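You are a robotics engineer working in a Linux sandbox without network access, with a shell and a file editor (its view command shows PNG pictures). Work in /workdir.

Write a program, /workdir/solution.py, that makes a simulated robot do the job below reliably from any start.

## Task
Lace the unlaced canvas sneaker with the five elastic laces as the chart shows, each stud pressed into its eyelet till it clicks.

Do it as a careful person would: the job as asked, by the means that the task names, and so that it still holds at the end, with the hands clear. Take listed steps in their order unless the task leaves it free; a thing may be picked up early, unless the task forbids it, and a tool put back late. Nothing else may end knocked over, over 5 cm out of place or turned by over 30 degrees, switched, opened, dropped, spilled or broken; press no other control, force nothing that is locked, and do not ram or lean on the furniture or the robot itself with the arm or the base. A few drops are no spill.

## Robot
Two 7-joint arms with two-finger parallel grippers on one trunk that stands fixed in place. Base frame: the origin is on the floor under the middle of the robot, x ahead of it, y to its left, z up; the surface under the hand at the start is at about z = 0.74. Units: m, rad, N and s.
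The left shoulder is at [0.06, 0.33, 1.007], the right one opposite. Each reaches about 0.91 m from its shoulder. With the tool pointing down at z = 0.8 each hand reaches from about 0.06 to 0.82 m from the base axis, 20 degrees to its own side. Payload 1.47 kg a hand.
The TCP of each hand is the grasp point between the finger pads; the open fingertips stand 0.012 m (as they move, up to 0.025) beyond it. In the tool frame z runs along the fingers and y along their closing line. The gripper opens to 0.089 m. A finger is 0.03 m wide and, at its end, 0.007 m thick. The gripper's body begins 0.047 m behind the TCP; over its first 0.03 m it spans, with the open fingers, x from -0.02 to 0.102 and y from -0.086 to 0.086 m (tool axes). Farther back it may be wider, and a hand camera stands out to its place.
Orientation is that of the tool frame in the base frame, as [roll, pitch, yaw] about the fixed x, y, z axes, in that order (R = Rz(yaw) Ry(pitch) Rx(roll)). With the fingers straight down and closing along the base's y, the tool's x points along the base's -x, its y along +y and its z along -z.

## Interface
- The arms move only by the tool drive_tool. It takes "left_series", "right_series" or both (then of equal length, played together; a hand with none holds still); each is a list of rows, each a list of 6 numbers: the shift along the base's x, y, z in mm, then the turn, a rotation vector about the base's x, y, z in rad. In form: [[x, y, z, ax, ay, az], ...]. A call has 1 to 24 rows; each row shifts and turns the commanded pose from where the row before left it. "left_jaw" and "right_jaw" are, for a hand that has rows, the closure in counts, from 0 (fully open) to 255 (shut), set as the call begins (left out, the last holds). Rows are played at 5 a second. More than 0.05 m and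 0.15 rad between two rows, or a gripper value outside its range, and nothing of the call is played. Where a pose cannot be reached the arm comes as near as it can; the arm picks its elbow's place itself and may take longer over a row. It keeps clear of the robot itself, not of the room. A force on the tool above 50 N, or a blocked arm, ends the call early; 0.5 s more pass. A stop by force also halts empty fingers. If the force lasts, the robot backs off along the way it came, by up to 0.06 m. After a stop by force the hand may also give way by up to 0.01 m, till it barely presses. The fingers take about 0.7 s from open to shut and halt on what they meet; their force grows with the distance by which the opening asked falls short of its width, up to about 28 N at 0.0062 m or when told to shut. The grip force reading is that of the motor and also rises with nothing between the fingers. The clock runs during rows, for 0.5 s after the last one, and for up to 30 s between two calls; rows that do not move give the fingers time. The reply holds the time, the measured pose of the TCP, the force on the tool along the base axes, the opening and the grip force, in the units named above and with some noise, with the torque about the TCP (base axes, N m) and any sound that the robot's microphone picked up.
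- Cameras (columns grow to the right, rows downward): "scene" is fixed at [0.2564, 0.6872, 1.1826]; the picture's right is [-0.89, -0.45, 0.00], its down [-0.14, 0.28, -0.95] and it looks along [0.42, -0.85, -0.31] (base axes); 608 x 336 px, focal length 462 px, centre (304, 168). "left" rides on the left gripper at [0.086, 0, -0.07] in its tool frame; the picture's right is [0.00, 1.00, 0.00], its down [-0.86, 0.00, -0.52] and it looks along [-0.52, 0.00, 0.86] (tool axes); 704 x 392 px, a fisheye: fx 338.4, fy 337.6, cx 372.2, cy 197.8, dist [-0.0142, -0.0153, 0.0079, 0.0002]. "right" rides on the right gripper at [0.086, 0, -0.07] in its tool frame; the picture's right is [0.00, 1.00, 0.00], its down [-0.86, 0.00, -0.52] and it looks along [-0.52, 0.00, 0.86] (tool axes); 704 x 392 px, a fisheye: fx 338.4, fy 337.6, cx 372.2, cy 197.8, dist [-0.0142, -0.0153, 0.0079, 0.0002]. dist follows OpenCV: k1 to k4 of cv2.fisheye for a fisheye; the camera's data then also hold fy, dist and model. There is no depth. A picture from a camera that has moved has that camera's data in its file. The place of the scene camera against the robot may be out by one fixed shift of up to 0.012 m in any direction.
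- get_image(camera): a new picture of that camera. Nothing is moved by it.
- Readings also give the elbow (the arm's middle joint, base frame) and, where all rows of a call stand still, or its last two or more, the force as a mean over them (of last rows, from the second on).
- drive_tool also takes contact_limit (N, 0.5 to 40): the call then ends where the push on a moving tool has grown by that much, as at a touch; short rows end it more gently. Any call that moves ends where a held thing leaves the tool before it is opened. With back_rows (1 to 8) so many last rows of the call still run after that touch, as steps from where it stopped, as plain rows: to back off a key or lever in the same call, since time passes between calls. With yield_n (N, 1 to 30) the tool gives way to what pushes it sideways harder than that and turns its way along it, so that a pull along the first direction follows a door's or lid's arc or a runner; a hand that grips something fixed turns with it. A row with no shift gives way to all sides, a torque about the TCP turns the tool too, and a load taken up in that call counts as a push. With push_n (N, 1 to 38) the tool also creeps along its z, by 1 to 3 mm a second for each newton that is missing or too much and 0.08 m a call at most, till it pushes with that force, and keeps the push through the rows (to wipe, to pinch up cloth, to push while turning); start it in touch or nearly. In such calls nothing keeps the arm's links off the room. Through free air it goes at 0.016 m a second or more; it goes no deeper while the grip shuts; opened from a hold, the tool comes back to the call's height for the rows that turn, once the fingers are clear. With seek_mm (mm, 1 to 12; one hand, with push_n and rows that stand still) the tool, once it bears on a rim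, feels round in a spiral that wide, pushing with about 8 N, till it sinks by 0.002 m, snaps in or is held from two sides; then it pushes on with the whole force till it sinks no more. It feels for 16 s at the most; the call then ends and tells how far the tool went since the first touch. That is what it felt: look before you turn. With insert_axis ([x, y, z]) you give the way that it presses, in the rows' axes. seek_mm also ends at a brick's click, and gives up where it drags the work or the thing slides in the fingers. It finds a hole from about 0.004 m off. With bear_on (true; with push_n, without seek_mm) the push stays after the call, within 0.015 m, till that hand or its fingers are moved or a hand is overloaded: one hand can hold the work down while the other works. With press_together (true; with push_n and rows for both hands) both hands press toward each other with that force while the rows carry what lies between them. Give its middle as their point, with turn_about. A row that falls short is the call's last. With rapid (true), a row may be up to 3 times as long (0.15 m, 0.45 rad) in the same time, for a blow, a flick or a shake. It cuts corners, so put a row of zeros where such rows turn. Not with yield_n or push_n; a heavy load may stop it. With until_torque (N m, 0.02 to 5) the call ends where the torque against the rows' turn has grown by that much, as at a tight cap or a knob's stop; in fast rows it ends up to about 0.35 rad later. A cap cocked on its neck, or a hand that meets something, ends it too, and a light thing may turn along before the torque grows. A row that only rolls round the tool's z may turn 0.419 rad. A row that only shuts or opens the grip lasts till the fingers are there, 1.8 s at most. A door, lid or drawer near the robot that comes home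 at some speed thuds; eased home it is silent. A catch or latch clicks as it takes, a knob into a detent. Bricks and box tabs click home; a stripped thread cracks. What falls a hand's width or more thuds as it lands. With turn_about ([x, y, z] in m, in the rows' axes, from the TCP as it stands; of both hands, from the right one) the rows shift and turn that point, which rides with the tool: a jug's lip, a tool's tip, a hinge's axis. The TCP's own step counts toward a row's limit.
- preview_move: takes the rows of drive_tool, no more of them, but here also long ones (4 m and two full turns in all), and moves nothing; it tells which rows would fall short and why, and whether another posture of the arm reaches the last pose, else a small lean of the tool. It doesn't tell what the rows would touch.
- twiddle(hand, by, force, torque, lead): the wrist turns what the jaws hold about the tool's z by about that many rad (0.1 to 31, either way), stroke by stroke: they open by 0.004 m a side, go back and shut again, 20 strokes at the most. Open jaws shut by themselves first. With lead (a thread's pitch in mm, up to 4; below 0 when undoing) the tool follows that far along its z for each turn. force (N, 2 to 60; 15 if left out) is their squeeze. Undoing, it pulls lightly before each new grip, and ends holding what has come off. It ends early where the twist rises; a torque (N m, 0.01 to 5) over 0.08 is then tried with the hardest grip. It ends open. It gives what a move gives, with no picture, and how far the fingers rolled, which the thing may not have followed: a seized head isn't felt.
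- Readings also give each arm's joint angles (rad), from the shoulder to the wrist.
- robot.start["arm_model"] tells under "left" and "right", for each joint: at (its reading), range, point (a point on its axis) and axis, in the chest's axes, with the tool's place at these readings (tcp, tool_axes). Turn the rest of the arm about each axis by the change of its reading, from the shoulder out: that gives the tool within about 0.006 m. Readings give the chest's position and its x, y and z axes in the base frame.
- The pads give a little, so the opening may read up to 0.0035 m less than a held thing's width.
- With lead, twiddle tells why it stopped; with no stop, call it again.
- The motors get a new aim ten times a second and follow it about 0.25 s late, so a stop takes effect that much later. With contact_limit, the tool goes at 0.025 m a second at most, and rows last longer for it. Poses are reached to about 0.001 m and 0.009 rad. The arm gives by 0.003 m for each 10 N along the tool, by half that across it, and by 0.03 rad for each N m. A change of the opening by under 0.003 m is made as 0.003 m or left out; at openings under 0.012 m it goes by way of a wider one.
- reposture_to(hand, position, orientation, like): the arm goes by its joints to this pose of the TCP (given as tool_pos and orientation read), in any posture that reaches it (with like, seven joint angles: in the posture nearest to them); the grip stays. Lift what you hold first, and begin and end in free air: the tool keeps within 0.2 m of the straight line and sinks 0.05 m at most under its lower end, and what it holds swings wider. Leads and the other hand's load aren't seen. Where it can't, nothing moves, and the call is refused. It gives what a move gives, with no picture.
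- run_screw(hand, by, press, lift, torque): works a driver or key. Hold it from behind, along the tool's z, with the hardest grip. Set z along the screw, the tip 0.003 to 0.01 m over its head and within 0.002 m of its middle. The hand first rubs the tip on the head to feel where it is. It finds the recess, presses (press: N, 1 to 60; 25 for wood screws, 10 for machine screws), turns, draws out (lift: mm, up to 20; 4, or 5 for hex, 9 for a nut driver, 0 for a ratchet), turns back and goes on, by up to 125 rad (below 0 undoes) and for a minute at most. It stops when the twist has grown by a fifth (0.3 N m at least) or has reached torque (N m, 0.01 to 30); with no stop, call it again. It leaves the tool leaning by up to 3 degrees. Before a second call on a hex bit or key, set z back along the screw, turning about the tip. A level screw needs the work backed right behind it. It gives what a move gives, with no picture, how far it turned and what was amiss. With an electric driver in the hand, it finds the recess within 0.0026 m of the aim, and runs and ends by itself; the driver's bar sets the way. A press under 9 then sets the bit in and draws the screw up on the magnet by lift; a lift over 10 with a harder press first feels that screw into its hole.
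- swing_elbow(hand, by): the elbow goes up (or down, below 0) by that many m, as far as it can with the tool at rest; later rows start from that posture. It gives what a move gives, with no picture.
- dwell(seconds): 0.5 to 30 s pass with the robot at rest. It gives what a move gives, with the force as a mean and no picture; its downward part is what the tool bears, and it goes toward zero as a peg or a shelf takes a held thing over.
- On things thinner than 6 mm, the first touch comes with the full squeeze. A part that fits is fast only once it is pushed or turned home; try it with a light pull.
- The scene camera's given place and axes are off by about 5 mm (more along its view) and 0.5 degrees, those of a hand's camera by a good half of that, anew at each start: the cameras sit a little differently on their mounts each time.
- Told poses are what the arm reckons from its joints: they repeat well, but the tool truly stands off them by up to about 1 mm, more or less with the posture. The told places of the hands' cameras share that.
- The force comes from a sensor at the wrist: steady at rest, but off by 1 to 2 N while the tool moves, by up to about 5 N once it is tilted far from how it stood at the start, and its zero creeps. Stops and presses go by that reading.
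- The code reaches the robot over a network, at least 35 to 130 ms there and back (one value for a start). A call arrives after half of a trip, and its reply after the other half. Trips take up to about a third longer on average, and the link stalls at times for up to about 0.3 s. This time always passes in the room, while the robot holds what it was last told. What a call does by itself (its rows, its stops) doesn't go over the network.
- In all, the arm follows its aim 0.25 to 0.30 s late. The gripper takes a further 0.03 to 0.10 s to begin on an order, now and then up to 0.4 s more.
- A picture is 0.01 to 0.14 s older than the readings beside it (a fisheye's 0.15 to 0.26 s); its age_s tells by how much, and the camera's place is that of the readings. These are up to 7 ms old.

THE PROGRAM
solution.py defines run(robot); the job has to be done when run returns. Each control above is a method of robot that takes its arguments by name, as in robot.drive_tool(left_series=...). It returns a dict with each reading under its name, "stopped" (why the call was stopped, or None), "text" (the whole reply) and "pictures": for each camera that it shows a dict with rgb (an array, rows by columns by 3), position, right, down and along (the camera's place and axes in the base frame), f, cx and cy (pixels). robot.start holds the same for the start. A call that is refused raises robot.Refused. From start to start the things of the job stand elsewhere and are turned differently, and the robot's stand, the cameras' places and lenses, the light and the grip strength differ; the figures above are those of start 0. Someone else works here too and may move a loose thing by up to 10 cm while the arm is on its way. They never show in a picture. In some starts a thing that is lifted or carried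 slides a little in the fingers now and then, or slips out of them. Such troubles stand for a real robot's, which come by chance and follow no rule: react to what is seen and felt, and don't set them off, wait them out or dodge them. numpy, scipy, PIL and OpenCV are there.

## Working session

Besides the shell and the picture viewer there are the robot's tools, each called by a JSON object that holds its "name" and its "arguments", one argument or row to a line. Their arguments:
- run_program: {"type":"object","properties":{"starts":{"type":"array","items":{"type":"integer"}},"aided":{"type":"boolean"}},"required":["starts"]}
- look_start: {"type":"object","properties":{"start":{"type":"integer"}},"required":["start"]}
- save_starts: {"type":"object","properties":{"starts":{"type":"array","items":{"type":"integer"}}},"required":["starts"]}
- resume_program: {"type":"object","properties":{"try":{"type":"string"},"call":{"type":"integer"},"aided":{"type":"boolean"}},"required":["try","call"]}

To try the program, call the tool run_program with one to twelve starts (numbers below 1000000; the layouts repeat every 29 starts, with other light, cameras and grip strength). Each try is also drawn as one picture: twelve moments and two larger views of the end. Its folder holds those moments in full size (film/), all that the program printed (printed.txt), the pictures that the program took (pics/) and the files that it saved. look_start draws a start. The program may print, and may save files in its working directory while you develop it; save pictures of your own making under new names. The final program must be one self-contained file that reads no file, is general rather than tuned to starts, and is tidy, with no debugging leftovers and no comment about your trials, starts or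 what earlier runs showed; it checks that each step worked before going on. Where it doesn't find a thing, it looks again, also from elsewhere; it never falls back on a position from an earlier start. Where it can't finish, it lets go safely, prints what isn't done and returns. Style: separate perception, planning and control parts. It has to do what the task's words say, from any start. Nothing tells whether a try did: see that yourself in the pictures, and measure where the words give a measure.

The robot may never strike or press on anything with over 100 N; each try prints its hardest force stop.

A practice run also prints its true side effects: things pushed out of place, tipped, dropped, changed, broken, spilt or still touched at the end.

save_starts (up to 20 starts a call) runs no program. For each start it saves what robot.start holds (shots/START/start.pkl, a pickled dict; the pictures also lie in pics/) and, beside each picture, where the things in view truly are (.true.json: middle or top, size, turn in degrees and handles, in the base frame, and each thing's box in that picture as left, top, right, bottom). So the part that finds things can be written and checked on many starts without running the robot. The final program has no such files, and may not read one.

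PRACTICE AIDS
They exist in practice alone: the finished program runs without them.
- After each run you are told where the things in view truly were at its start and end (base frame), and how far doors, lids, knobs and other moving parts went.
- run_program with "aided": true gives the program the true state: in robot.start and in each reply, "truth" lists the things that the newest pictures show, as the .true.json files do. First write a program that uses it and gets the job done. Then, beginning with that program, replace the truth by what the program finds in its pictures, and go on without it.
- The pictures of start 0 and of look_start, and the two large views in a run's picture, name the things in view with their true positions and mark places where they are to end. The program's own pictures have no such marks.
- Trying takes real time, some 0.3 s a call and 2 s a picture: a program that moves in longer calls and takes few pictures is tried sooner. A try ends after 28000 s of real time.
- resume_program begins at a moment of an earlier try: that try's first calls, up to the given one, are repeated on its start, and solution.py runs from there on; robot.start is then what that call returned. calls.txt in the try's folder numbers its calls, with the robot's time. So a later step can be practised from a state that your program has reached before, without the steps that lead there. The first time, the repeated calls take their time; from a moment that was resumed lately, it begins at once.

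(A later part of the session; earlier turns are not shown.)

{"name": "run_program", "arguments": {
  "starts": [101,102,103,104,105,106,107,108,109,110,111,112]
}}

```text
start 101: the program ran to its end; ended at 464 s after 324 calls; force stops 0; side effects: none; picture: runs/023_start101/film.png
truly, at the start (base frame, m): elastic lace middle [0.597, 0.121, 0.758]; lace stud middle [0.587, 0.147, 0.757], turned -89.0 degrees; lace stud middle [0.588, 0.095, 0.757], turned -89.0 degrees; elastic lace middle [0.631, 0.122, 0.758]; lace stud middle [0.621, 0.147, 0.757], turned -89.0 degrees; lace stud middle [0.622, 0.095, 0.757], turned -89.0 degrees; elastic lace middle [0.665, 0.122, 0.758]; lace stud middle [0.655, 0.148, 0.757], turned -89.0 degrees; lace stud middle [0.656, 0.096, 0.757], turned -89.0 degrees; elastic lace middle [0.699, 0.123, 0.758]; lace stud middle [0.689, 0.148, 0.757], turned -89.0 degrees; lace stud middle [0.69, 0.096, 0.757], turned -89.0 degrees; elastic lace middle [0.733, 0.123, 0.758]; lace stud middle [0.723, 0.149, 0.757], turned -89.0 degrees; lace stud middle [0.724, 0.097, 0.757], turned -89.0 degrees; unlaced canvas sneaker middle [0.67, -0.046, 0.781], turned -91.0 degrees
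truly, at the end (base frame, m): elastic lace middle [0.731, -0.05, 0.798]; lace stud middle [0.73, -0.023, 0.8], turned -55.0 degrees; lace stud middle [0.729, -0.074, 0.8], turned -75.0 degrees; lace stud middle [0.71, -0.023, 0.803], turned -55.0 degrees; lace stud middle [0.69, -0.073, 0.806], turned -65.0 degrees; elastic lace middle [0.701, -0.048, 0.801]; lace stud middle [0.691, -0.022, 0.806], turned -55.0 degrees; lace stud middle [0.71, -0.074, 0.803], turned -61.0 degrees; elastic lace middle [0.663, -0.048, 0.805]; lace stud middle [0.672, -0.022, 0.809], turned -45.0 degrees; lace stud middle [0.652, -0.073, 0.812], turned -56.0 degrees; elastic lace middle [0.667, -0.046, 0.806]; lace stud middle [0.652, -0.022, 0.813], turned -44.0 degrees; lace stud middle [0.671, -0.073, 0.809], turned -56.0 degrees; lace holder middle [0.662, 0.122, 0.748], turned -89.0 degrees; unlaced canvas sneaker middle [0.669, -0.046, 0.781], turned -91.0 degrees

start 102: the program ran to its end; ended at 430 s after 314 calls; force stops 0; side effects: none; picture: runs/023_start102/film.png
truly, at the start (base frame, m): elastic lace middle [0.6, 0.076, 0.758]; lace stud middle [0.592, 0.102, 0.757], turned -94.0 degrees; lace stud middle [0.588, 0.051, 0.757], turned -94.0 degrees; elastic lace middle [0.634, 0.073, 0.758]; lace stud middle [0.626, 0.1, 0.757], turned -94.0 degrees; lace stud middle [0.622, 0.048, 0.757], turned -94.0 degrees; elastic lace middle [0.668, 0.071, 0.758]; lace stud middle [0.66, 0.098, 0.757], turned -94.0 degrees; lace stud middle [0.656, 0.046, 0.757], turned -94.0 degrees; elastic lace middle [0.702, 0.069, 0.758]; lace stud middle [0.694, 0.095, 0.757], turned -94.0 degrees; lace stud middle [0.69, 0.043, 0.757], turned -94.0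 degrees; elastic lace middle [0.736, 0.066, 0.758]; lace stud middle [0.728, 0.093, 0.757], turned -94.0 degrees; lace stud middle [0.724, 0.041, 0.757], turned -94.0 degrees; lace holder middle [0.664, 0.071, 0.748], turned -94.0 degrees
truly, at the end (base frame, m): elastic lace middle [0.69, -0.148, 0.794]; lace stud middle [0.695, -0.122, 0.8], turned -76.0 degrees; lace stud middle [0.673, -0.167, 0.8], turned -87.0 degrees; elastic lace middle [0.659, -0.132, 0.799]; lace stud middle [0.678, -0.113, 0.803], turned -76.0 degrees; lace stud middle [0.638, -0.15, 0.806], turned -77.0 degrees; elastic lace middle [0.66, -0.132, 0.801]; lace stud middle [0.661, -0.104, 0.806], turned -76.0 degrees; lace stud middle [0.655, -0.159, 0.803], turned -76.0 degrees; elastic lace middle [0.624, -0.116, 0.805]; lace stud middle [0.644, -0.096, 0.809], turned -76.0 degrees; lace stud middle [0.603, -0.133, 0.812], turned -86.0 degrees; elastic lace middle [0.625, -0.116, 0.807]; lace stud middle [0.626, -0.087, 0.812], turned -106.0 degrees; lace stud middle [0.621, -0.141, 0.809], turned -107.0 degrees; unlaced canvas sneaker middle [0.631, -0.116, 0.781], turned -117.0 degrees

start 103: the program ran to its end; ended at 480 s after 324 calls; force stops 0; side effects: none; picture: runs/023_start103/film.png
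truly, at the start (base frame, m): elastic lace middle [0.548, 0.03, 0.758]; lace stud middle [0.541, 0.057, 0.757], turned -95.0 degrees; lace stud middle [0.536, 0.005, 0.757], turned -95.0 degrees; elastic lace middle [0.582, 0.027, 0.758]; lace stud middle [0.575, 0.054, 0.757], turned -95.0 degrees; lace stud middle [0.57, 0.002, 0.757], turned -95.0 degrees; elastic lace middle [0.616, 0.024, 0.758]; lace stud middle [0.609, 0.051, 0.757], turned -95.0 degrees; lace stud middle [0.604, -0.001, 0.757], turned -95.0 degrees; elastic lace middle [0.65, 0.021, 0.758]; lace stud middle [0.643, 0.047, 0.757], turned -95.0 degrees; lace stud middle [0.638, -0.004, 0.757], turned -95.0 degrees; elastic lace middle [0.684, 0.017, 0.758]; lace stud middle [0.676, 0.044, 0.757], turned -95.0 degrees; lace stud middle [0.672, -0.008, 0.757], turned -95.0 degrees; lace holder middle [0.613, 0.024, 0.748], turned -95.0 degrees
truly, at the end (base frame, m): elastic lace middle [0.717, -0.134, 0.798]; lace stud middle [0.716, -0.108, 0.8], turned -45.0 degrees; lace stud middle [0.714, -0.159, 0.799], turned -71.0 degrees; elastic lace middle [0.688, -0.134, 0.799]; lace stud middle [0.697, -0.107, 0.803], turned -55.0 degrees; lace stud middle [0.676, -0.157, 0.806], turned -63.0 degrees; elastic lace middle [0.692, -0.131, 0.8]; lace stud middle [0.678, -0.106, 0.807], turned -55.0 degrees; lace stud middle [0.695, -0.158, 0.803], turned -54.0 degrees; lace stud middle [0.659, -0.105, 0.809], turned -53.0 degrees; lace stud middle [0.637, -0.156, 0.813], turned -59.0 degrees; elastic lace middle [0.649, -0.13, 0.807]; lace stud middle [0.639, -0.105, 0.812], turned -58.0 degrees; lace stud middle [0.656, -0.156, 0.809], turned -59.0 degrees; unlaced canvas sneaker middle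 [0.655, -0.129, 0.781], turned -93.0 degrees; lace holder middle [0.613, 0.024, 0.748], turned -95.0 degrees

start 104: the program ran to its end; ended at 457 s after 327 calls; force stops 0; side effects: none; picture: runs/023_start104/film.png
truly, at the start (base frame, m): elastic lace middle [0.653, 0.068, 0.758]; lace stud middle [0.643, 0.093, 0.757], turned -89.0 degrees; lace stud middle [0.643, 0.041, 0.757], turned -89.0 degrees; elastic lace middle [0.687, 0.068, 0.758]; lace stud middle [0.677, 0.094, 0.757], turned -89.0 degrees; lace stud middle [0.677, 0.042, 0.757], turned -89.0 degrees; elastic lace middle [0.721, 0.068, 0.758]; lace stud middle [0.711, 0.094, 0.757], turned -89.0 degrees; lace stud middle [0.711, 0.042, 0.757], turned -89.0 degrees; elastic lace middle [0.755, 0.069, 0.758]; lace stud middle [0.745, 0.095, 0.757], turned -89.0 degrees; lace stud middle [0.745, 0.043, 0.757], turned -89.0 degrees; elastic lace middle [0.789, 0.069, 0.758]; lace stud middle [0.779, 0.095, 0.757], turned -89.0 degrees; lace stud middle [0.779, 0.043, 0.757], turned -89.0 degrees; unlaced canvas sneaker middle [0.674, -0.13, 0.781], turned -112.0 degrees
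truly, at the end (base frame, m): elastic lace middle [0.735, -0.156, 0.794]; lace stud middle [0.738, -0.129, 0.799], turned -76.0 degrees; lace stud middle [0.719, -0.177, 0.799], turned -86.0 degrees; elastic lace middle [0.703, -0.143, 0.799]; lace stud middle [0.72, -0.122, 0.803], turned -62.0 degrees; lace stud middle [0.684, -0.162, 0.806], turned -80.0 degrees; elastic lace middle [0.708, -0.143, 0.8]; lace stud middle [0.702, -0.115, 0.806], turned -66.0 degrees; lace stud middle [0.701, -0.17, 0.803], turned -76.0 degrees; elastic lace middle [0.666, -0.129, 0.805]; lace stud middle [0.685, -0.108, 0.809], turned -76.0 degrees; lace stud middle [0.648, -0.148, 0.812], turned -86.0 degrees; elastic lace middle [0.667, -0.128, 0.808]; lace stud middle [0.667, -0.101, 0.812], turned -76.0 degrees; lace stud middle [0.666, -0.155, 0.809], turned -108.0 degrees; unlaced canvas sneaker middle [0.674, -0.129, 0.781], turned -112.0 degrees

start 105: the program ran to its end; ended at 437 s after 308 calls; force stops 0; side effects: none; picture: runs/023_start105/film.png
truly, at the start (base frame, m): elastic lace middle [0.644, 0.095, 0.758]; lace stud middle [0.634, 0.121, 0.757], turned -90.0 degrees; lace stud middle [0.634, 0.069, 0.757], turned -90.0 degrees; elastic lace middle [0.678, 0.095, 0.758]; lace stud middle [0.668, 0.121, 0.757], turned -90.0 degrees; lace stud middle [0.668, 0.069, 0.757], turned -90.0 degrees; elastic lace middle [0.712, 0.096, 0.758]; lace stud middle [0.702, 0.122, 0.757], turned -90.0 degrees; elastic lace middle [0.746, 0.096, 0.758]; lace stud middle [0.736, 0.122, 0.757], turned -90.0 degrees; elastic lace middle [0.78, 0.096, 0.758]; lace stud middle [0.77, 0.122, 0.757], turned -90.0 degrees; unlaced canvas sneaker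 middle [0.689, -0.114, 0.781], turned -102.0 degrees; lace holder middle [0.709, 0.096, 0.748], turned -90.0 degrees; laced canvas sneaker middle [0.74, -0.312, 0.781], turned -94.0 degrees
truly, at the end (base frame, m): elastic lace middle [0.748, -0.13, 0.798]; lace stud middle [0.752, -0.103, 0.8], turned -67.0 degrees; lace stud middle [0.742, -0.153, 0.801], turned -87.0 degrees; elastic lace middle [0.719, -0.123, 0.799]; lace stud middle [0.733, -0.099, 0.803], turned -67.0 degrees; lace stud middle [0.704, -0.145, 0.806], turned -77.0 degrees; elastic lace middle [0.72, -0.122, 0.802]; lace stud middle [0.714, -0.095, 0.806], turned -66.0 degrees; lace stud middle [0.723, -0.149, 0.803], turned -87.0 degrees; elastic lace middle [0.681, -0.115, 0.805]; lace stud middle [0.695, -0.091, 0.809], turned -76.0 degrees; lace stud middle [0.666, -0.137, 0.812], turned -98.0 degrees; elastic lace middle [0.684, -0.116, 0.807]; lace stud middle [0.677, -0.087, 0.812], turned -67.0 degrees; lace stud middle [0.685, -0.141, 0.809], turned -98.0 degrees; unlaced canvas sneaker middle [0.688, -0.114, 0.781], turned -102.0 degrees

start 106: the program ran to its end; ended at 449 s after 324 calls; force stops 0; side effects: none; picture: runs/023_start106/film.png
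truly, at the start (base frame, m): elastic lace middle [0.562, 0.102, 0.758]; lace stud middle [0.56, 0.13, 0.757], turned -108.0 degrees; lace stud middle [0.544, 0.08, 0.757], turned -108.0 degrees; elastic lace middle [0.594, 0.091, 0.758]; lace stud middle [0.593, 0.119, 0.757], turned -108.0 degrees; lace stud middle [0.577, 0.07, 0.757], turned -108.0 degrees; elastic lace middle [0.626, 0.081, 0.758]; lace stud middle [0.625, 0.109, 0.757], turned -108.0 degrees; lace stud middle [0.609, 0.059, 0.757], turned -108.0 degrees; elastic lace middle [0.659, 0.071, 0.758]; lace stud middle [0.657, 0.098, 0.757], turned -108.0 degrees; lace stud middle [0.642, 0.049, 0.757], turned -108.0 degrees; elastic lace middle [0.691, 0.06, 0.758]; lace stud middle [0.69, 0.088, 0.757], turned -108.0 degrees; lace stud middle [0.674, 0.038, 0.757], turned -108.0 degrees; unlaced canvas sneaker middle [0.635, -0.11, 0.781], turned -80.0 degrees
truly, at the end (base frame, m): elastic lace middle [0.695, -0.101, 0.798]; lace stud middle [0.689, -0.076, 0.799], turned -82.0 degrees; lace stud middle [0.698, -0.126, 0.8], turned -123.0 degrees; elastic lace middle [0.667, -0.106, 0.799]; lace stud middle [0.67, -0.079, 0.803], turned -82.0 degrees; lace stud middle [0.66, -0.133, 0.806], turned -105.0 degrees; elastic lace middle [0.667, -0.106, 0.801]; lace stud middle [0.651, -0.082, 0.806], turned -92.0 degrees; lace stud middle [0.679, -0.129, 0.803], turned -93.0 degrees; elastic lace middle [0.628, -0.113, 0.805]; lace stud middle [0.632, -0.086, 0.809], turned -92.0 degrees; lace stud middle [0.622, -0.14, 0.812], turned -93.0 degrees; elastic lace middle [0.625, -0.113, 0.806]; lace stud middle [0.613, -0.089, 0.812], turned -42.0 degrees; lace stud middle [0.641, -0.136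, 0.809], turned -75.0 degrees; unlaced canvas sneaker middle [0.634, -0.11, 0.781], turned -80.0 degrees

start 107: the program ran to its end; ended at 420 s after 302 calls; force stops 0; side effects: none; picture: runs/023_start107/film.png
truly, at the start (base frame, m): elastic lace middle [0.557, 0.053, 0.758]; lace stud middle [0.536, 0.072, 0.757], turned -62.0 degrees; lace stud middle [0.56, 0.026, 0.757], turned -62.0 degrees; elastic lace middle [0.587, 0.069, 0.758]; lace stud middle [0.566, 0.087, 0.757], turned -62.0 degrees; lace stud middle [0.59, 0.041, 0.757], turned -62.0 degrees; elastic lace middle [0.617, 0.085, 0.758]; lace stud middle [0.596, 0.103, 0.757], turned -62.0 degrees; lace stud middle [0.62, 0.057, 0.757], turned -62.0 degrees; elastic lace middle [0.647, 0.101, 0.758]; lace stud middle [0.626, 0.119, 0.757], turned -62.0 degrees; lace stud middle [0.65, 0.073, 0.757], turned -62.0 degrees; elastic lace middle [0.677, 0.117, 0.758]; lace stud middle [0.656, 0.135, 0.757], turned -62.0 degrees; lace stud middle [0.68, 0.089, 0.757], turned -62.0 degrees; unlaced canvas sneaker middle [0.687, -0.104, 0.781], turned -103.0 degrees
truly, at the end (base frame, m): elastic lace middle [0.751, -0.12, 0.794]; lace stud middle [0.75, -0.093, 0.8], turned -60.0 degrees; lace stud middle [0.739, -0.143, 0.8], turned -60.0 degrees; elastic lace middle [0.717, -0.113, 0.799]; lace stud middle [0.731, -0.089, 0.804], turned -60.0 degrees; lace stud middle [0.701, -0.135, 0.806], turned -49.0 degrees; elastic lace middle [0.719, -0.114, 0.801]; lace stud middle [0.712, -0.085, 0.806], turned -49.0 degrees; lace stud middle [0.72, -0.139, 0.804], turned -48.0 degrees; elastic lace middle [0.679, -0.105, 0.805]; lace stud middle [0.693, -0.081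, 0.809], turned -49.0 degrees; lace stud middle [0.664, -0.127, 0.812], turned -49.0 degrees; elastic lace middle [0.68, -0.105, 0.807]; lace stud middle [0.675, -0.077, 0.812], turned -59.0 degrees; lace stud middle [0.682, -0.131, 0.809], turned -60.0 degrees; lace holder middle [0.614, 0.083, 0.748], turned -62.0 degrees

start 108: the program ran to its end; ended at 442 s after 321 calls; force stops 0; side effects: none; picture: runs/023_start108/film.png
truly, at the start (base frame, m): elastic lace middle [0.578, 0.091, 0.758]; lace stud middle [0.561, 0.113, 0.757], turned -74.0 degrees; lace stud middle [0.576, 0.063, 0.757], turned -74.0 degrees; elastic lace middle [0.61, 0.101, 0.758]; lace stud middle [0.594, 0.123, 0.757], turned -74.0 degrees; lace stud middle [0.608, 0.073, 0.757], turned -74.0 degrees; elastic lace middle [0.643, 0.11, 0.758]; lace stud middle [0.626, 0.132, 0.757], turned -74.0 degrees; lace stud middle [0.641, 0.083, 0.757], turned -74.0 degrees; elastic lace middle [0.676, 0.12, 0.758]; lace stud middle [0.659, 0.142, 0.757], turned -74.0 degrees; lace stud middle [0.674, 0.092, 0.757], turned -74.0 degrees; elastic lace middle [0.708, 0.129, 0.758]; lace stud middle [0.692, 0.152, 0.757], turned -74.0 degrees; lace stud middle [0.706, 0.102, 0.757], turned -74.0 degrees; lace holder middle [0.64, 0.109, 0.748], turned -74.0 degrees
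truly, at the end (base frame, m): elastic lace middle [0.732, -0.125, 0.798]; lace stud middle [0.737, -0.099, 0.8], turned -62.0 degrees; lace stud middle [0.725, -0.148, 0.8], turned -83.0 degrees; elastic lace middle [0.704, -0.119, 0.799]; lace stud middle [0.718, -0.094, 0.803], turned -63.0 degrees; lace stud middle [0.687, -0.139, 0.806], turned -72.0 degrees; elastic lace middle [0.709, -0.117, 0.8]; lace stud middle [0.699, -0.09, 0.806], turned -73.0 degrees; lace stud middle [0.706, -0.144, 0.803], turned -72.0 degrees; elastic lace middle [0.665, -0.109, 0.805]; lace stud middle [0.68, -0.085, 0.809], turned -63.0 degrees; lace stud middle [0.65, -0.13, 0.812], turned -78.0 degrees; elastic lace middle [0.667, -0.109, 0.807]; lace stud middle [0.662, -0.08, 0.812], turned -66.0 degrees; lace stud middle [0.668, -0.135, 0.809], turned -95.0 degrees; lace holder middle [0.64, 0.109, 0.748], turned -74.0 degrees

start 109: the program ran to its end; ended at 431 s after 306 calls; force stops 0; side effects: none; picture: runs/023_start109/film.png
truly, at the start (base frame, m): elastic lace middle [0.658, 0.117, 0.758]; lace stud middle [0.653, 0.144, 0.757], turned -99.0 degrees; lace stud middle [0.645, 0.093, 0.757], turned -99.0 degrees; elastic lace middle [0.692, 0.112, 0.758]; lace stud middle [0.686, 0.139, 0.757], turned -99.0 degrees; lace stud middle [0.678, 0.087, 0.757], turned -99.0 degrees; elastic lace middle [0.726, 0.106, 0.758]; lace stud middle [0.72, 0.134, 0.757], turned -99.0 degrees; lace stud middle [0.712, 0.082, 0.757], turned -99.0 degrees; elastic lace middle [0.759, 0.101, 0.758]; lace stud middle [0.754, 0.128, 0.757], turned -99.0 degrees; lace stud middle [0.746, 0.077, 0.757], turned -99.0 degrees; elastic lace middle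 [0.793, 0.096, 0.758]; lace stud middle [0.787, 0.123, 0.757], turned -99.0 degrees; lace stud middle [0.779, 0.072, 0.757], turned -99.0 degrees; unlaced canvas sneaker middle [0.65, -0.098, 0.781], turned -90.0 degrees
truly, at the end (base frame, m): elastic lace middle [0.711, -0.101, 0.798]; lace stud middle [0.709, -0.074, 0.8], turned -45.0 degrees; lace stud middle [0.709, -0.125, 0.8], turned -114.0 degrees; elastic lace middle [0.681, -0.1, 0.799]; lace stud middle [0.69, -0.074, 0.803], turned -93.0 degrees; lace stud middle [0.67, -0.125, 0.806], turned -116.0 degrees; elastic lace middle [0.686, -0.098, 0.8]; lace stud middle [0.671, -0.074, 0.806], turned -92.0 degrees; lace stud middle [0.69, -0.125, 0.803], turned -115.0 degrees; elastic lace middle [0.642, -0.1, 0.805]; lace stud middle [0.651, -0.074, 0.809], turned -94.0 degrees; lace stud middle [0.632, -0.125, 0.812], turned -106.0 degrees; elastic lace middle [0.641, -0.099, 0.807]; lace stud middle [0.632, -0.074, 0.812], turned -93.0 degrees; lace stud middle [0.651, -0.125, 0.809], turned -105.0 degrees; unlaced canvas sneaker middle [0.649, -0.098, 0.781], turned -90.0 degrees

start 110: the program ran to its end; ended at 449 s after 323 calls; force stops 0; side effects: none; picture: runs/023_start110/film.png
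truly, at the start (base frame, m): elastic lace middle [0.595, 0.07, 0.758]; lace stud middle [0.586, 0.096, 0.757], turned -93.0 degrees; lace stud middle [0.583, 0.044, 0.757], turned -93.0 degrees; elastic lace middle [0.629, 0.067, 0.758]; lace stud middle [0.62, 0.094, 0.757], turned -93.0 degrees; lace stud middle [0.617, 0.042, 0.757], turned -93.0 degrees; elastic lace middle [0.663, 0.065, 0.758]; lace stud middle [0.654, 0.092, 0.757], turned -93.0 degrees; lace stud middle [0.651, 0.04, 0.757], turned -93.0 degrees; elastic lace middle [0.696, 0.063, 0.758]; lace stud middle [0.688, 0.09, 0.757], turned -93.0 degrees; lace stud middle [0.685, 0.038, 0.757], turned -93.0 degrees; elastic lace middle [0.73, 0.061, 0.758]; lace stud middle [0.722, 0.088, 0.757], turned -93.0 degrees; lace stud middle [0.719, 0.036, 0.757], turned -93.0 degrees; unlaced canvas sneaker middle [0.69, -0.074, 0.781], turned -94.0 degrees
truly, at the end (base frame, m): elastic lace middle [0.75, -0.08, 0.798]; lace stud middle [0.751, -0.053, 0.8], turned -42.0 degrees; lace stud middle [0.747, -0.104, 0.8], turned -53.0 degrees; elastic lace middle [0.721, -0.078, 0.799]; lace stud middle [0.731, -0.052, 0.803], turned -53.0 degrees; lace stud middle [0.709, -0.102, 0.806], turned -53.0 degrees; elastic lace middle [0.726, -0.076, 0.8]; lace stud middle [0.712, -0.051, 0.806], turned -52.0 degrees; lace stud middle [0.728, -0.103, 0.803], turned -52.0 degrees; elastic lace middle [0.682, -0.076, 0.805]; lace stud middle [0.693, -0.05, 0.809], turned -52.0 degrees; lace stud middle [0.67, -0.1, 0.812], turned -53.0 degrees; elastic lace middle [0.688, -0.073, 0.806]; lace stud middle [0.674, -0.049, 0.813], turned -52.0 degrees; lace stud middle [0.69, -0.101, 0.809], turned -53.0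 degrees; lace holder middle [0.659, 0.066, 0.748], turned -94.0 degrees

start 111: the program ran to its end; ended at 50 s after 38 calls; force stops 0; side effects: tieless lace a is still touched; tieless lace b is still touched; picture: runs/023_start111/film.png
truly, at the start (base frame, m): elastic lace middle [0.614, 0.106, 0.758]; lace stud middle [0.6, 0.13, 0.757], turned -80.0 degrees; lace stud middle [0.609, 0.079, 0.757], turned -80.0 degrees; elastic lace middle [0.648, 0.112, 0.758]; lace stud middle [0.633, 0.136, 0.757], turned -80.0 degrees; lace stud middle [0.642, 0.085, 0.757], turned -80.0 degrees; elastic lace middle [0.681, 0.118, 0.758]; lace stud middle [0.667, 0.142, 0.757], turned -80.0 degrees; lace stud middle [0.676, 0.091, 0.757], turned -80.0 degrees; elastic lace middle [0.714, 0.124, 0.758]; lace stud middle [0.7, 0.148, 0.757], turned -80.0 degrees; lace stud middle [0.709, 0.097, 0.757], turned -80.0 degrees; elastic lace middle [0.748, 0.13, 0.758]; lace stud middle [0.734, 0.154, 0.757], turned -80.0 degrees; lace stud middle [0.743, 0.103, 0.757], turned -80.0 degrees; unlaced canvas sneaker middle [0.646, -0.07, 0.781], turned -100.0 degrees
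truly, at the end (base frame, m): elastic lace middle [0.65, -0.075, 0.855]; lace stud middle [0.655, -0.049, 0.863], turned -44.0 degrees; lace stud middle [0.644, -0.1, 0.863], turned -64.0 degrees; elastic lace middle [0.714, 0.124, 0.758]; lace stud middle [0.7, 0.148, 0.757], turned -80.0 degrees; lace stud middle [0.709, 0.097, 0.757], turned -80.0 degrees; elastic lace middle [0.748, 0.13, 0.758]; lace stud middle [0.734, 0.154, 0.757], turned -80.0 degrees; lace stud middle [0.743, 0.103, 0.757], turned -80.0 degrees; unlaced canvas sneaker middle [0.646, -0.07, 0.781], turned -100.0 degrees; lace holder middle [0.678, 0.117, 0.748], turned -80.0 degrees; laced canvas sneaker middle [0.74, -0.312, 0.781], turned -94.0 degrees; lacing chart middle [1.02, -0.074, 0.873], turned -88.0 degrees
, in lace
    places = self.attempt(self.take_aim, keys)
  File "solution.py", line 589, in attempt
    return step(*args)
  File "solution.py", line 683, in take_aim
    raise Trouble("no free eyelet shows")
<run_path>.Trouble: no free eyelet shows

start 112: the program ran to its end; ended at 238 s after 174 calls; force stops 0; side effects: tieless lace a is still touched; tieless lace b is still touched; tieless lace is still touched; picture: runs/023_start112/film.png
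truly, at the start (base frame, m): elastic lace middle [0.502, 0.041, 0.758]; lace stud middle [0.48, 0.058, 0.757], turned -57.0 degrees; lace stud middle [0.508, 0.014, 0.757], turned -57.0 degrees; elastic lace middle [0.53, 0.06, 0.758]; lace stud middle [0.508, 0.076, 0.757], turned -57.0 degrees; lace stud middle [0.536, 0.032, 0.757], turned -57.0 degrees; elastic lace middle [0.559, 0.078, 0.758]; lace stud middle [0.537, 0.095, 0.757], turned -57.0 degrees; lace stud middle [0.565, 0.051, 0.757], turned -57.0 degrees; elastic lace middle [0.588, 0.096, 0.758]; lace stud middle [0.565, 0.113, 0.757], turned -57.0 degrees; lace stud middle [0.594, 0.069, 0.757], turned -57.0 degrees; elastic lace middle [0.616, 0.115, 0.758]; lace stud middle [0.594, 0.131, 0.757], turned -57.0 degrees; lace stud middle [0.622, 0.088, 0.757], turned -57.0 degrees; unlaced canvas sneaker middle [0.664, -0.146, 0.781], turned -76.0 degrees
truly, at the end (base frame, m): elastic lace middle [0.724, -0.134, 0.798]; lace stud middle [0.716, -0.108, 0.8], turned -29.0 degrees; lace stud middle [0.728, -0.158, 0.8], turned -48.0 degrees; elastic lace middle [0.695, -0.14, 0.799]; lace stud middle [0.697, -0.113, 0.803], turned -42.0 degrees; lace stud middle [0.691, -0.167, 0.807], turned -49.0 degrees; elastic lace middle [0.7, -0.14, 0.84]; lace stud middle [0.683, -0.113, 0.839], turned -39.0 degrees; lace stud middle [0.717, -0.168, 0.837], turned -49.0 degrees; elastic lace middle [0.616, 0.115, 0.758]; lace stud middle [0.594, 0.131, 0.757], turned -57.0 degrees; lace stud middle [0.622, 0.088, 0.757], turned -57.0 degrees; unlaced canvas sneaker middle [0.664, -0.146, 0.781], turned -76.0 degrees; laced canvas sneaker middle [0.74, -0.312, 0.781], turned -94.0 degrees; lace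 holder middle [0.556, 0.076, 0.748], turned -57.0 degrees; lacing chart middle [1.014, -0.132, 0.873], turned -88.0 degrees
attempt(self.take_aim, keys)
  File "solution.py", line 589, in attempt
    return step(*args)
  File "solution.py", line 692, in take_aim
    raise Trouble("the shoe is no longer where it was")
<run_path>.Trouble: the shoe is no longer where it was
```

```bash
cd /workdir && python3 dev/brief.py 'runs/023*'
```

```text
start101 cal 0.71 shoe 0.92 hold 0.91 rest 0.79 stand 0.63 room 10.68 held -1.0..0.7 touch 10 F 20 13 20 10 20 13 18 23 13 12 [[4 0] [9 0]]
start102 cal 0.78 shoe 0.91 hold 0.87 rest 0.74 stand 0.72 room 8.90 held -0.6..0.2 touch 10 F 9- 17 20 13 17 21 10- 9 11 10 [[2 0] [10 0]]
start103 cal 0.82 shoe 0.90 hold 0.84 rest 0.81 stand 0.70 room 11.31 held -0.8..0.8 touch 10 F 18 19 10- 13 14 9- 9- 9- 18 20 20 [[0 0] [10 0]]
start104 cal 0.56 shoe 0.90 hold 0.85 rest 0.75 stand 0.63 room 9.42 held -0.8..1.2 touch 10 F 10- 15 13 10 15 11 15 17 22 16 [[4 0] [10 0]]
       121.6 TROUBLE the shoe is no longer where it was
       127.9 TROUBLE the shoe is no longer where it was
       214.8 TROUBLE the shoe is no longer where it was
start105 cal 0.67 shoe 0.83 hold 0.76 rest 0.82 stand 0.70 room 10.55 held -0.3..1.3 touch 10 F 13 11 11 10 18 13 20 17 9- 15 [[1 0] [10 0]]
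start106 cal 0.78 shoe 0.85 hold 0.86 rest 0.77 stand 0.45 room 7.68 held -0.5..1.2 touch 10 F 19 20 15 10- 17 15 13 18 19 20 [[3 0] [10 0]]
start107 cal 0.72 shoe 0.83 hold 0.83 rest 0.72 stand 0.67 room 3.61 held -0.7..0.3 touch 10 F 11 9 14 15 9- 14 11 17 9 18 [[3 0] [10 0]]
start108 cal 0.78 shoe 0.89 hold 0.88 rest 0.78 stand 0.69 room 11.94 held -0.8..0.9 touch 10 F 17 9- 10- 10 20 18 21 19 17 13 [[0 0] [10 0]]
start109 cal 0.77 shoe 0.90 hold 0.77 rest 0.81 stand 0.71 room 8.45 held -0.3..0.3 touch 10 F 13 17 13 20 12 10- 12 10 16 19 [[5 0] [10 0]]
start110 cal 0.69 shoe 0.86 hold 0.84 rest 0.73 stand 0.71 room 8.05 held -0.8..0.8 touch 10 F 15 20 13 20 19 11 13 22 9 19 [[5 0] [10 0]]
start111 cal 0.79 shoe 0.83 hold 0.95 rest 0.84 stand - room 11.85  touch 0 F 
        40.3 TROUBLE no free eyelet shows
        43.5 TROUBLE no free eyelet shows
        46.6 TROUBLE no free eyelet shows
        49.7 TROUBLE no free eyelet shows
      Traceback (most recent call last):
      <run_path>.Trouble: no free eyelet shows
start112 cal 0.79 shoe 0.84 hold 0.80 rest 0.70 stand 0.62 room 12.00 held -0.8..0.5 touch 4 F 13 15 17 11
       218.8 TROUBLE the shoe is no longer where it was
       225.3 TROUBLE the shoe is no longer where it was
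       231.5 TROUBLE the shoe is no longer where it was
       237.9 TROUBLE the shoe is no longer where it was
      Traceback (most recent call last):
      <run_path>.Trouble: the shoe is no longer where it was
```

```bash
cd /workdir && ls && wc -l src/*.py && cat src/a_head.py src/b_perc.py
```

```text
build.sh
dev
pics
runs
shots
solution.py
src
src_v1
start0
   73 src/a_head.py
  226 src/b_perc.py
  140 src/c_plan.py
  102 src/d_ctrl.py
  239 src/e_job.py
  780 total
"""Lace the unlaced sneaker with the five elastic laces, as the chart shows."""
import itertools
from collections import namedtuple

import cv2
import numpy as np
from scipy.optimize import least_squares, minimize
from scipy.spatial.transform import Rotation

MM = 0.001
DEG = np.pi / 180
UP = np.array([0.0, 0.0, 1.0])
HANDS = ("left", "right")
SIDE = {"left": 1, "right": -1}
OTHER = {"left": "right", "right": "left"}

TABLE = 0.74
WORK_AREA = np.array([[0.36, -0.44], [0.96, 0.38]])
NUDGE_RANGE = 0.14
TOP_RADIUS, HEAD_RADIUS, HEAD_HEIGHT = 4.65 * MM, 5.5 * MM, 10 * MM
BOARD = 16 * MM
CAMERA_MOUNT = np.array([86, 0, -70]) * MM
CORNER = np.array([-15, 0, 24.5]) * MM


def unit(v):
    v = np.asarray(v, float)
    return v / np.linalg.norm(v, axis=-1, keepdims=True)


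def turn(rotation_vector):
    return Rotation.from_rotvec(rotation_vector).as_matrix()


def across(normal):
    """Two unit vectors that span the plane with this normal."""
    first = unit(np.cross([0, 1, 0] if abs(normal[1]) < 0.9 else UP, normal))
    return np.array([first, np.cross(normal, first)])


class Place(namedtuple("Place", "x y heading")):
    """Where a thing stands on the table."""

    def vector(self, v):
        return np.asarray(v) @ turn(UP * self.heading).T

    def point(self, p):
        return self.vector(p) + [self.x, self.y, TABLE]

    def local(self, p):
        return (np.asarray(p) - [self.x, self.y, TABLE]) @ turn(UP * self.heading)


def eyelet(row, side):
    """Middle and outward axis of an eyelet in the shoe's frame (x to the toe, row 0 first)."""
    middle = np.array([59.2 - 19.27 * row, 25.2 * side, 57.6 + 3.07 * row]) * MM
    return middle, unit([np.tan(9 * DEG), side * np.tan(8 * DEG), 1])


def shoe_eyelet(shoe, key):
    middle, axis = eyelet(*key)
    return shoe.point(middle), shoe.vector(axis)


def socket(slot, side):
    """Where a stud's head rests, in the holder's frame (the cords bow towards +x)."""
    return np.array([(34 * slot - 74) * MM, 25.9 * side * MM, BOARD])


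EYELETS = list(itertools.product(range(5), (1, -1)))

# The chart, from the toe on: the rows of the left and right stud. A later lace lies over an earlier one.
CHART = ((0, 0), (1, 2), (2, 1), (3, 4), (4, 3))


# ---------------------------------------------------------------- perception

class View:
    """A hand camera's picture, addressed by points of the base frame."""

    def __init__(self, picture, position):
        self.image = picture["rgb"].astype(np.float32)
        u, _, vt = np.linalg.svd(np.c_[picture["right"], picture["down"], picture["along"]])
        self.axes = u @ vt
        self.position = np.asarray(position)
        self.focal = np.array([picture["f"], picture["fy"]])
        self.centre = np.array([picture["cx"], picture["cy"]])
        self.distortion = np.r_[picture["dist"][::-1], 1]

    def pixels(self, points):
        q = (points - self.position) @ self.axes
        radius = np.maximum(np.hypot(q[..., 0], q[..., 1]), 1e-9)
        angle = np.minimum(np.arctan2(radius, q[..., 2]), 1.5)
        bent = angle * np.polyval(self.distortion, angle ** 2)
        return self.centre + self.focal * q[..., :2] * (bent / radius)[..., None]

    def shows(self, points, margin=4):
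        uv = self.pixels(points)
        size = np.array(self.image.shape[1::-1])
        return (np.all((uv > margin) & (uv < size - 1 - margin), axis=-1)
                & (np.linalg.norm((uv - self.centre) / self.focal, axis=-1) < 1.0))

    def colours(self, points):
        uv = self.pixels(points).astype(np.float32)
        rows = uv.reshape(len(uv), -1, 2)
        found = cv2.remap(self.image, rows, None, cv2.INTER_LINEAR, borderMode=cv2.BORDER_REPLICATE)
        return found.reshape(uv.shape[:-1] + (3,))

    def on_plane(self, points, origin, normal):
        """Where the lines of sight through the points meet a plane."""
        rays = points - self.position
        return self.position + rays * ((origin - self.position) @ normal / (rays @ normal))[..., None]


def blueness(rgb):
    return (rgb[..., 2] - rgb[..., 0]) / (rgb[..., 2] + rgb[..., 0] + 30)


def paleness(rgb):
    return np.log(rgb.min(-1) + 15)


def ring_mean(image, inner, outer):
    span = np.arange(-int(outer), int(outer) + 1)
    radius = np.hypot(*np.meshgrid(span, span))
    kernel = ((radius >= inner) & (radius <= outer)).astype(np.float32)
    return cv2.filter2D(image, -1, kernel / kernel.sum())


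class PlanView:
    """A picture as seen from straight above at one height, a pixel to the millimetre."""

    def __init__(self, view, height):
        self.view, self.level = view, UP * (TABLE + height)
        xs, ys = (np.arange(low, high, MM) for low, high in zip(*WORK_AREA))
        points = np.stack([*np.meshgrid(xs, ys), np.full((len(ys), len(xs)), TABLE + height)], -1)
        rgb = view.colours(points)
        self.blue, self.pale, self.seen = blueness(rgb), paleness(rgb), view.shows(points)

    def answer(self, values, full):
        """A map of where a feature shows, from 0 to 1."""
        return self, cv2.GaussianBlur(np.clip(values / full, 0, 1).astype(np.float32) * self.seen, (0, 0), 1.0)

    def spread(self, answer, point):
        """The answer at a point of a thing, for each place of that thing on a 2 mm grid."""
        x, y = (self.view.on_plane(point, self.level, UP)[:2] - WORK_AREA[0]) / MM
        k = 2 * (self.view.position[2] - self.level[2]) / (self.view.position[2] - point[2])
        return cv2.warpAffine(answer, np.array([[k, 0, x], [0, k, y]]), (answer.shape[1] // 2, answer.shape[0] // 2),
                              flags=cv2.WARP_INVERSE_MAP)


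def best_place(features, near=None):
    """The place at which a thing's features, each (answers of all pictures, point), show best, and how well."""
    best = (None, -1)
    allowed = 1
    for heading in np.arange(-180, 180, 3) * DEG:
        origin = Place(*WORK_AREA[0], heading)
        total = sum(np.max([plan.spread(answer, origin.point(point)) for plan, answer in answers], axis=0)
                    for answers, point in features) / len(features)
        if near is not None and np.isscalar(allowed):
            at = (np.array(near[:2]) - WORK_AREA[0]) / (2 * MM)
            allowed = cv2.circle(np.zeros_like(total), (int(at[0]), int(at[1])), int(NUDGE_RANGE / (2 * MM)), 1, -1)
        _, score, _, at = cv2.minMaxLoc(total * allowed)
        if score > best[1]:
            best = (Place(*(WORK_AREA[0] + np.array(at) * 2 * MM), heading), score)
    return best


def find_shoe(views, filled, near=None):
    """Rough place of the shoe, by its free eyelets, the studs in the others and its toe."""
    holes, heads, cloth, bare = [], [], [], []
    for plan in (PlanView(view, 66 * MM) for view in views):
        around = ring_mean(plan.blue, 5, 7)
        holes.append(plan.answer((around - ring_mean(plan.blue, 0, 2.5)) * np.clip(around / 0.08, 0, 1), 0.12))
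        heads.append(plan.answer(ring_mean(plan.blue, 9, 12) - ring_mean(plan.blue, 0, 4.5), 0.12))
        cloth.append(plan.answer(ring_mean(plan.blue, 0, 3), 0.1))
        bare.append(plan.answer(-ring_mean(plan.blue, 0, 3), 0.1))
    features = [(cloth, np.array([95, 0, 48]) * MM), (cloth, np.array([122, 0, 38]) * MM),
                (bare, np.array([148, 0, 22]) * MM)]
    for key in EYELETS:
        point, axis = eyelet(*key)
        features.append((heads, point + axis * 0.7 * HEAD_HEIGHT) if key in filled else (holes, point))
    return best_place(features, near)


def find_holder(views, slots, near=None):
    """Rough place of the holder, by the laces left in it and the sockets of the others."""
    heads, cords, holes = [], [], []
    for plan in (PlanView(view, BOARD + 5 * MM) for view in views):
        tint = ring_mean(plan.blue, 8, 13) / np.median(plan.blue[plan.seen])
        wooden = np.clip(np.minimum(tint - 0.15, 0.95 - tint) / 0.15, 0, 1)
        disc = cv2.erode(cv2.GaussianBlur(plan.pale, (0, 0), 0.7), cv2.getStructuringElement(cv2.MORPH_ELLIPSE, (6, 6)))
        heads.append(plan.answer(cv2.dilate(disc - ring_mean(plan.pale, 6.5, 9), None) * wooden, 0.25))
        cords.append(plan.answer((ring_mean(plan.pale, 0, 1.5) - ring_mean(plan.pale, 4, 7)) * wooden, 0.4))
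        holes.append(plan.answer((ring_mean(plan.pale, 4, 7) - ring_mean(plan.pale, 0, 1.5)) * wooden, 0.35))
    features = []
    for slot in range(len(CHART)):
        if slot in slots:
            features += [(heads, socket(slot, side) + UP * HEAD_HEIGHT) for side in (1, -1)]
            features.append((cords, socket(slot, 0) + np.array([13, 0, 2]) * MM))
        else:
            features += [(holes, socket(slot, side)) for side in (1, -1)]
    return best_place(features, near)


def locate_eyelet(view, guess, axis):
    """Middle of the patch without blue near the guess, or None if it is no free eyelet."""
    span = np.arange(-7, 7.01, 0.25) * MM
    offsets = np.stack(np.meshgrid(span, span), -1)
    radius = np.linalg.norm(offsets, axis=-1) / MM
    plane, middle = across(axis), guess
    for _ in range(8):
        blue = blueness(view.colours(middle - axis * MM + offsets @ plane))
        canvas, hole = np.median(blue[(radius > 5) & (radius < 6.5)]), np.median(blue[radius < 3])
        if canvas - hole < 0.06 or canvas < 0.05:
            return None
        bare = np.clip((canvas - blue) / (canvas - hole) * 2 - 0.5, 0, 1)
        weight = bare * np.clip(5.3 - radius, 0, 1)
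        middle = middle + (weight[..., None] * offsets).sum((0, 1)) / weight.sum() @ plane
    clean = bare[radius < 3].mean() > 0.85 and bare[(radius > 4.8) & (radius < 5.8)].mean() < 0.15
    return middle if clean and view.shows(middle, 15) and np.linalg.norm(middle - guess) < 4 * MM else None


def best_disc(view, guess, directions, reach, axis, radius, shade):
    """Middle of the disc that stands out best within reach of the guess, and how sharply (0 to 1)."""
    angles = np.arange(0, 360, 10) * DEG
    circle = np.c_[np.cos(angles), np.sin(angles)] @ across(axis)
    middle = guess
    for half, step in ((reach, 0.5 * MM), (0.5 * MM, 0.1 * MM)):
        span = np.arange(-half, half + step / 2, step)
        trials = middle + np.array(list(itertools.product(span, repeat=len(directions)))) @ directions
        inside, outside = (shade(view.colours(trials[:, None] + (radius + d) * circle)) for d in (-0.55 * MM, 0.55 * MM))
        scores = np.tanh(inside - outside).mean(1)
        middle = trials[scores.argmax()]
    return middle, scores.max()


def locate_resting(view, guess, reach):
    """The bright top of a stud in the holder."""
    return best_disc(view, guess, across(UP), reach, UP, TOP_RADIUS, lambda rgb: 2 * paleness(rgb))


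def locate_held(view, guess, axis, ahead):
    """The top of a stud between the fingers, which leave it only one way to be off."""
    return best_disc(view, guess, ahead[None], 4 * MM, axis, TOP_RADIUS, lambda rgb: 2 * paleness(rgb))


def locate_standing(view, guess, axis, reach):
    """The head of a stud on the shoe: it may mirror something dark, but is never blue."""
    return best_disc(view, guess, across(axis), reach, axis, HEAD_RADIUS, lambda rgb: -8 * blueness(rgb))


def free_eyelets(view, shoe, filled):
    """The free eyelets that show close to where a shoe in this place has them."""
    found = [(key, locate_eyelet(view, *shoe_eyelet(shoe, key))) for key in EYELETS if key not in filled]
    return [(key, middle) for key, middle in found if middle is not None]


def seated_studs(view, shoe, keys):
    """Those of the given eyelets that show a stud's head on them."""
    found = []
    for key in keys:
        middle, axis = shoe_eyelet(shoe, key)
        guess = middle + axis * 0.7 * HEAD_HEIGHT
        head, score = locate_standing(view, guess, axis, 3 * MM)
        if score > 0.35 and np.linalg.norm(head - guess) < 3 * MM and view.shows(head):
            found.append(key)
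    return found


def fit_shoe(eyelets, rough):
    """The place of the shoe that fits these measured eyelets best."""
    def misfit(place):
        gaps = [(shoe_eyelet(Place(*place), key)[0] - middle)[:2] for key, middle in eyelets]
        return np.r_[np.concatenate(gaps), (place[2] - rough.heading) * 3 * MM]

    return Place(*least_squares(misfit, rough, loss="soft_l1", f_scale=0.3 * MM).x)


def camera_offset(view, tool_position, tool_axes, gap):
    """How far the camera sits off its told place (tool axes), from the outline of the fingertips."""
    edges = []
    for s in (1, -1):
        edges += [((15, s * (gap / MM / 2 + y), 24.5), (0.6, 0, 0.45)) for y in np.linspace(2.8, 6.2, 8)]
        edges += [((15, s * (gap / MM / 2 + 7), z), (0, s, 0)) for z in np.linspace(15, 23, 8)]
        edges += [((x, s * gap / MM / 2, 23.5), (0, -s, 0)) for x in np.linspace(0, 12, 8)]
    points, outward = (np.array(part) for part in zip(*edges))
    points, outward = tool_position + points * MM @ tool_axes.T, unit(outward) @ tool_axes.T

    def contrast(shifts, width):
        moved = points - (np.atleast_2d(shifts) * MM @ view.axes.T)[:, None]
        outside, inside = (view.colours(moved + s * width * outward).max(-1) for s in (1, -1))
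        return np.tanh((outside - inside) / 80).mean(1)

    grid = np.array(list(itertools.product(np.arange(-7, 7.1, 0.5), np.arange(-7, 7.1, 0.5), range(-9, 10, 3))))
    shift = grid[contrast(grid, 0.6 * MM).argmax()]
    fit = minimize(lambda s: -contrast(s, 0.35 * MM)[0], shift, method="Nelder-Mead",
                   options={"initial_simplex": shift + np.r_[np.zeros((1, 3)), np.diag([0.3, 0.3, 2])], "xatol": 0.02})
    return tool_axes.T @ view.axes @ fit.x * MM, -fit.fun
```

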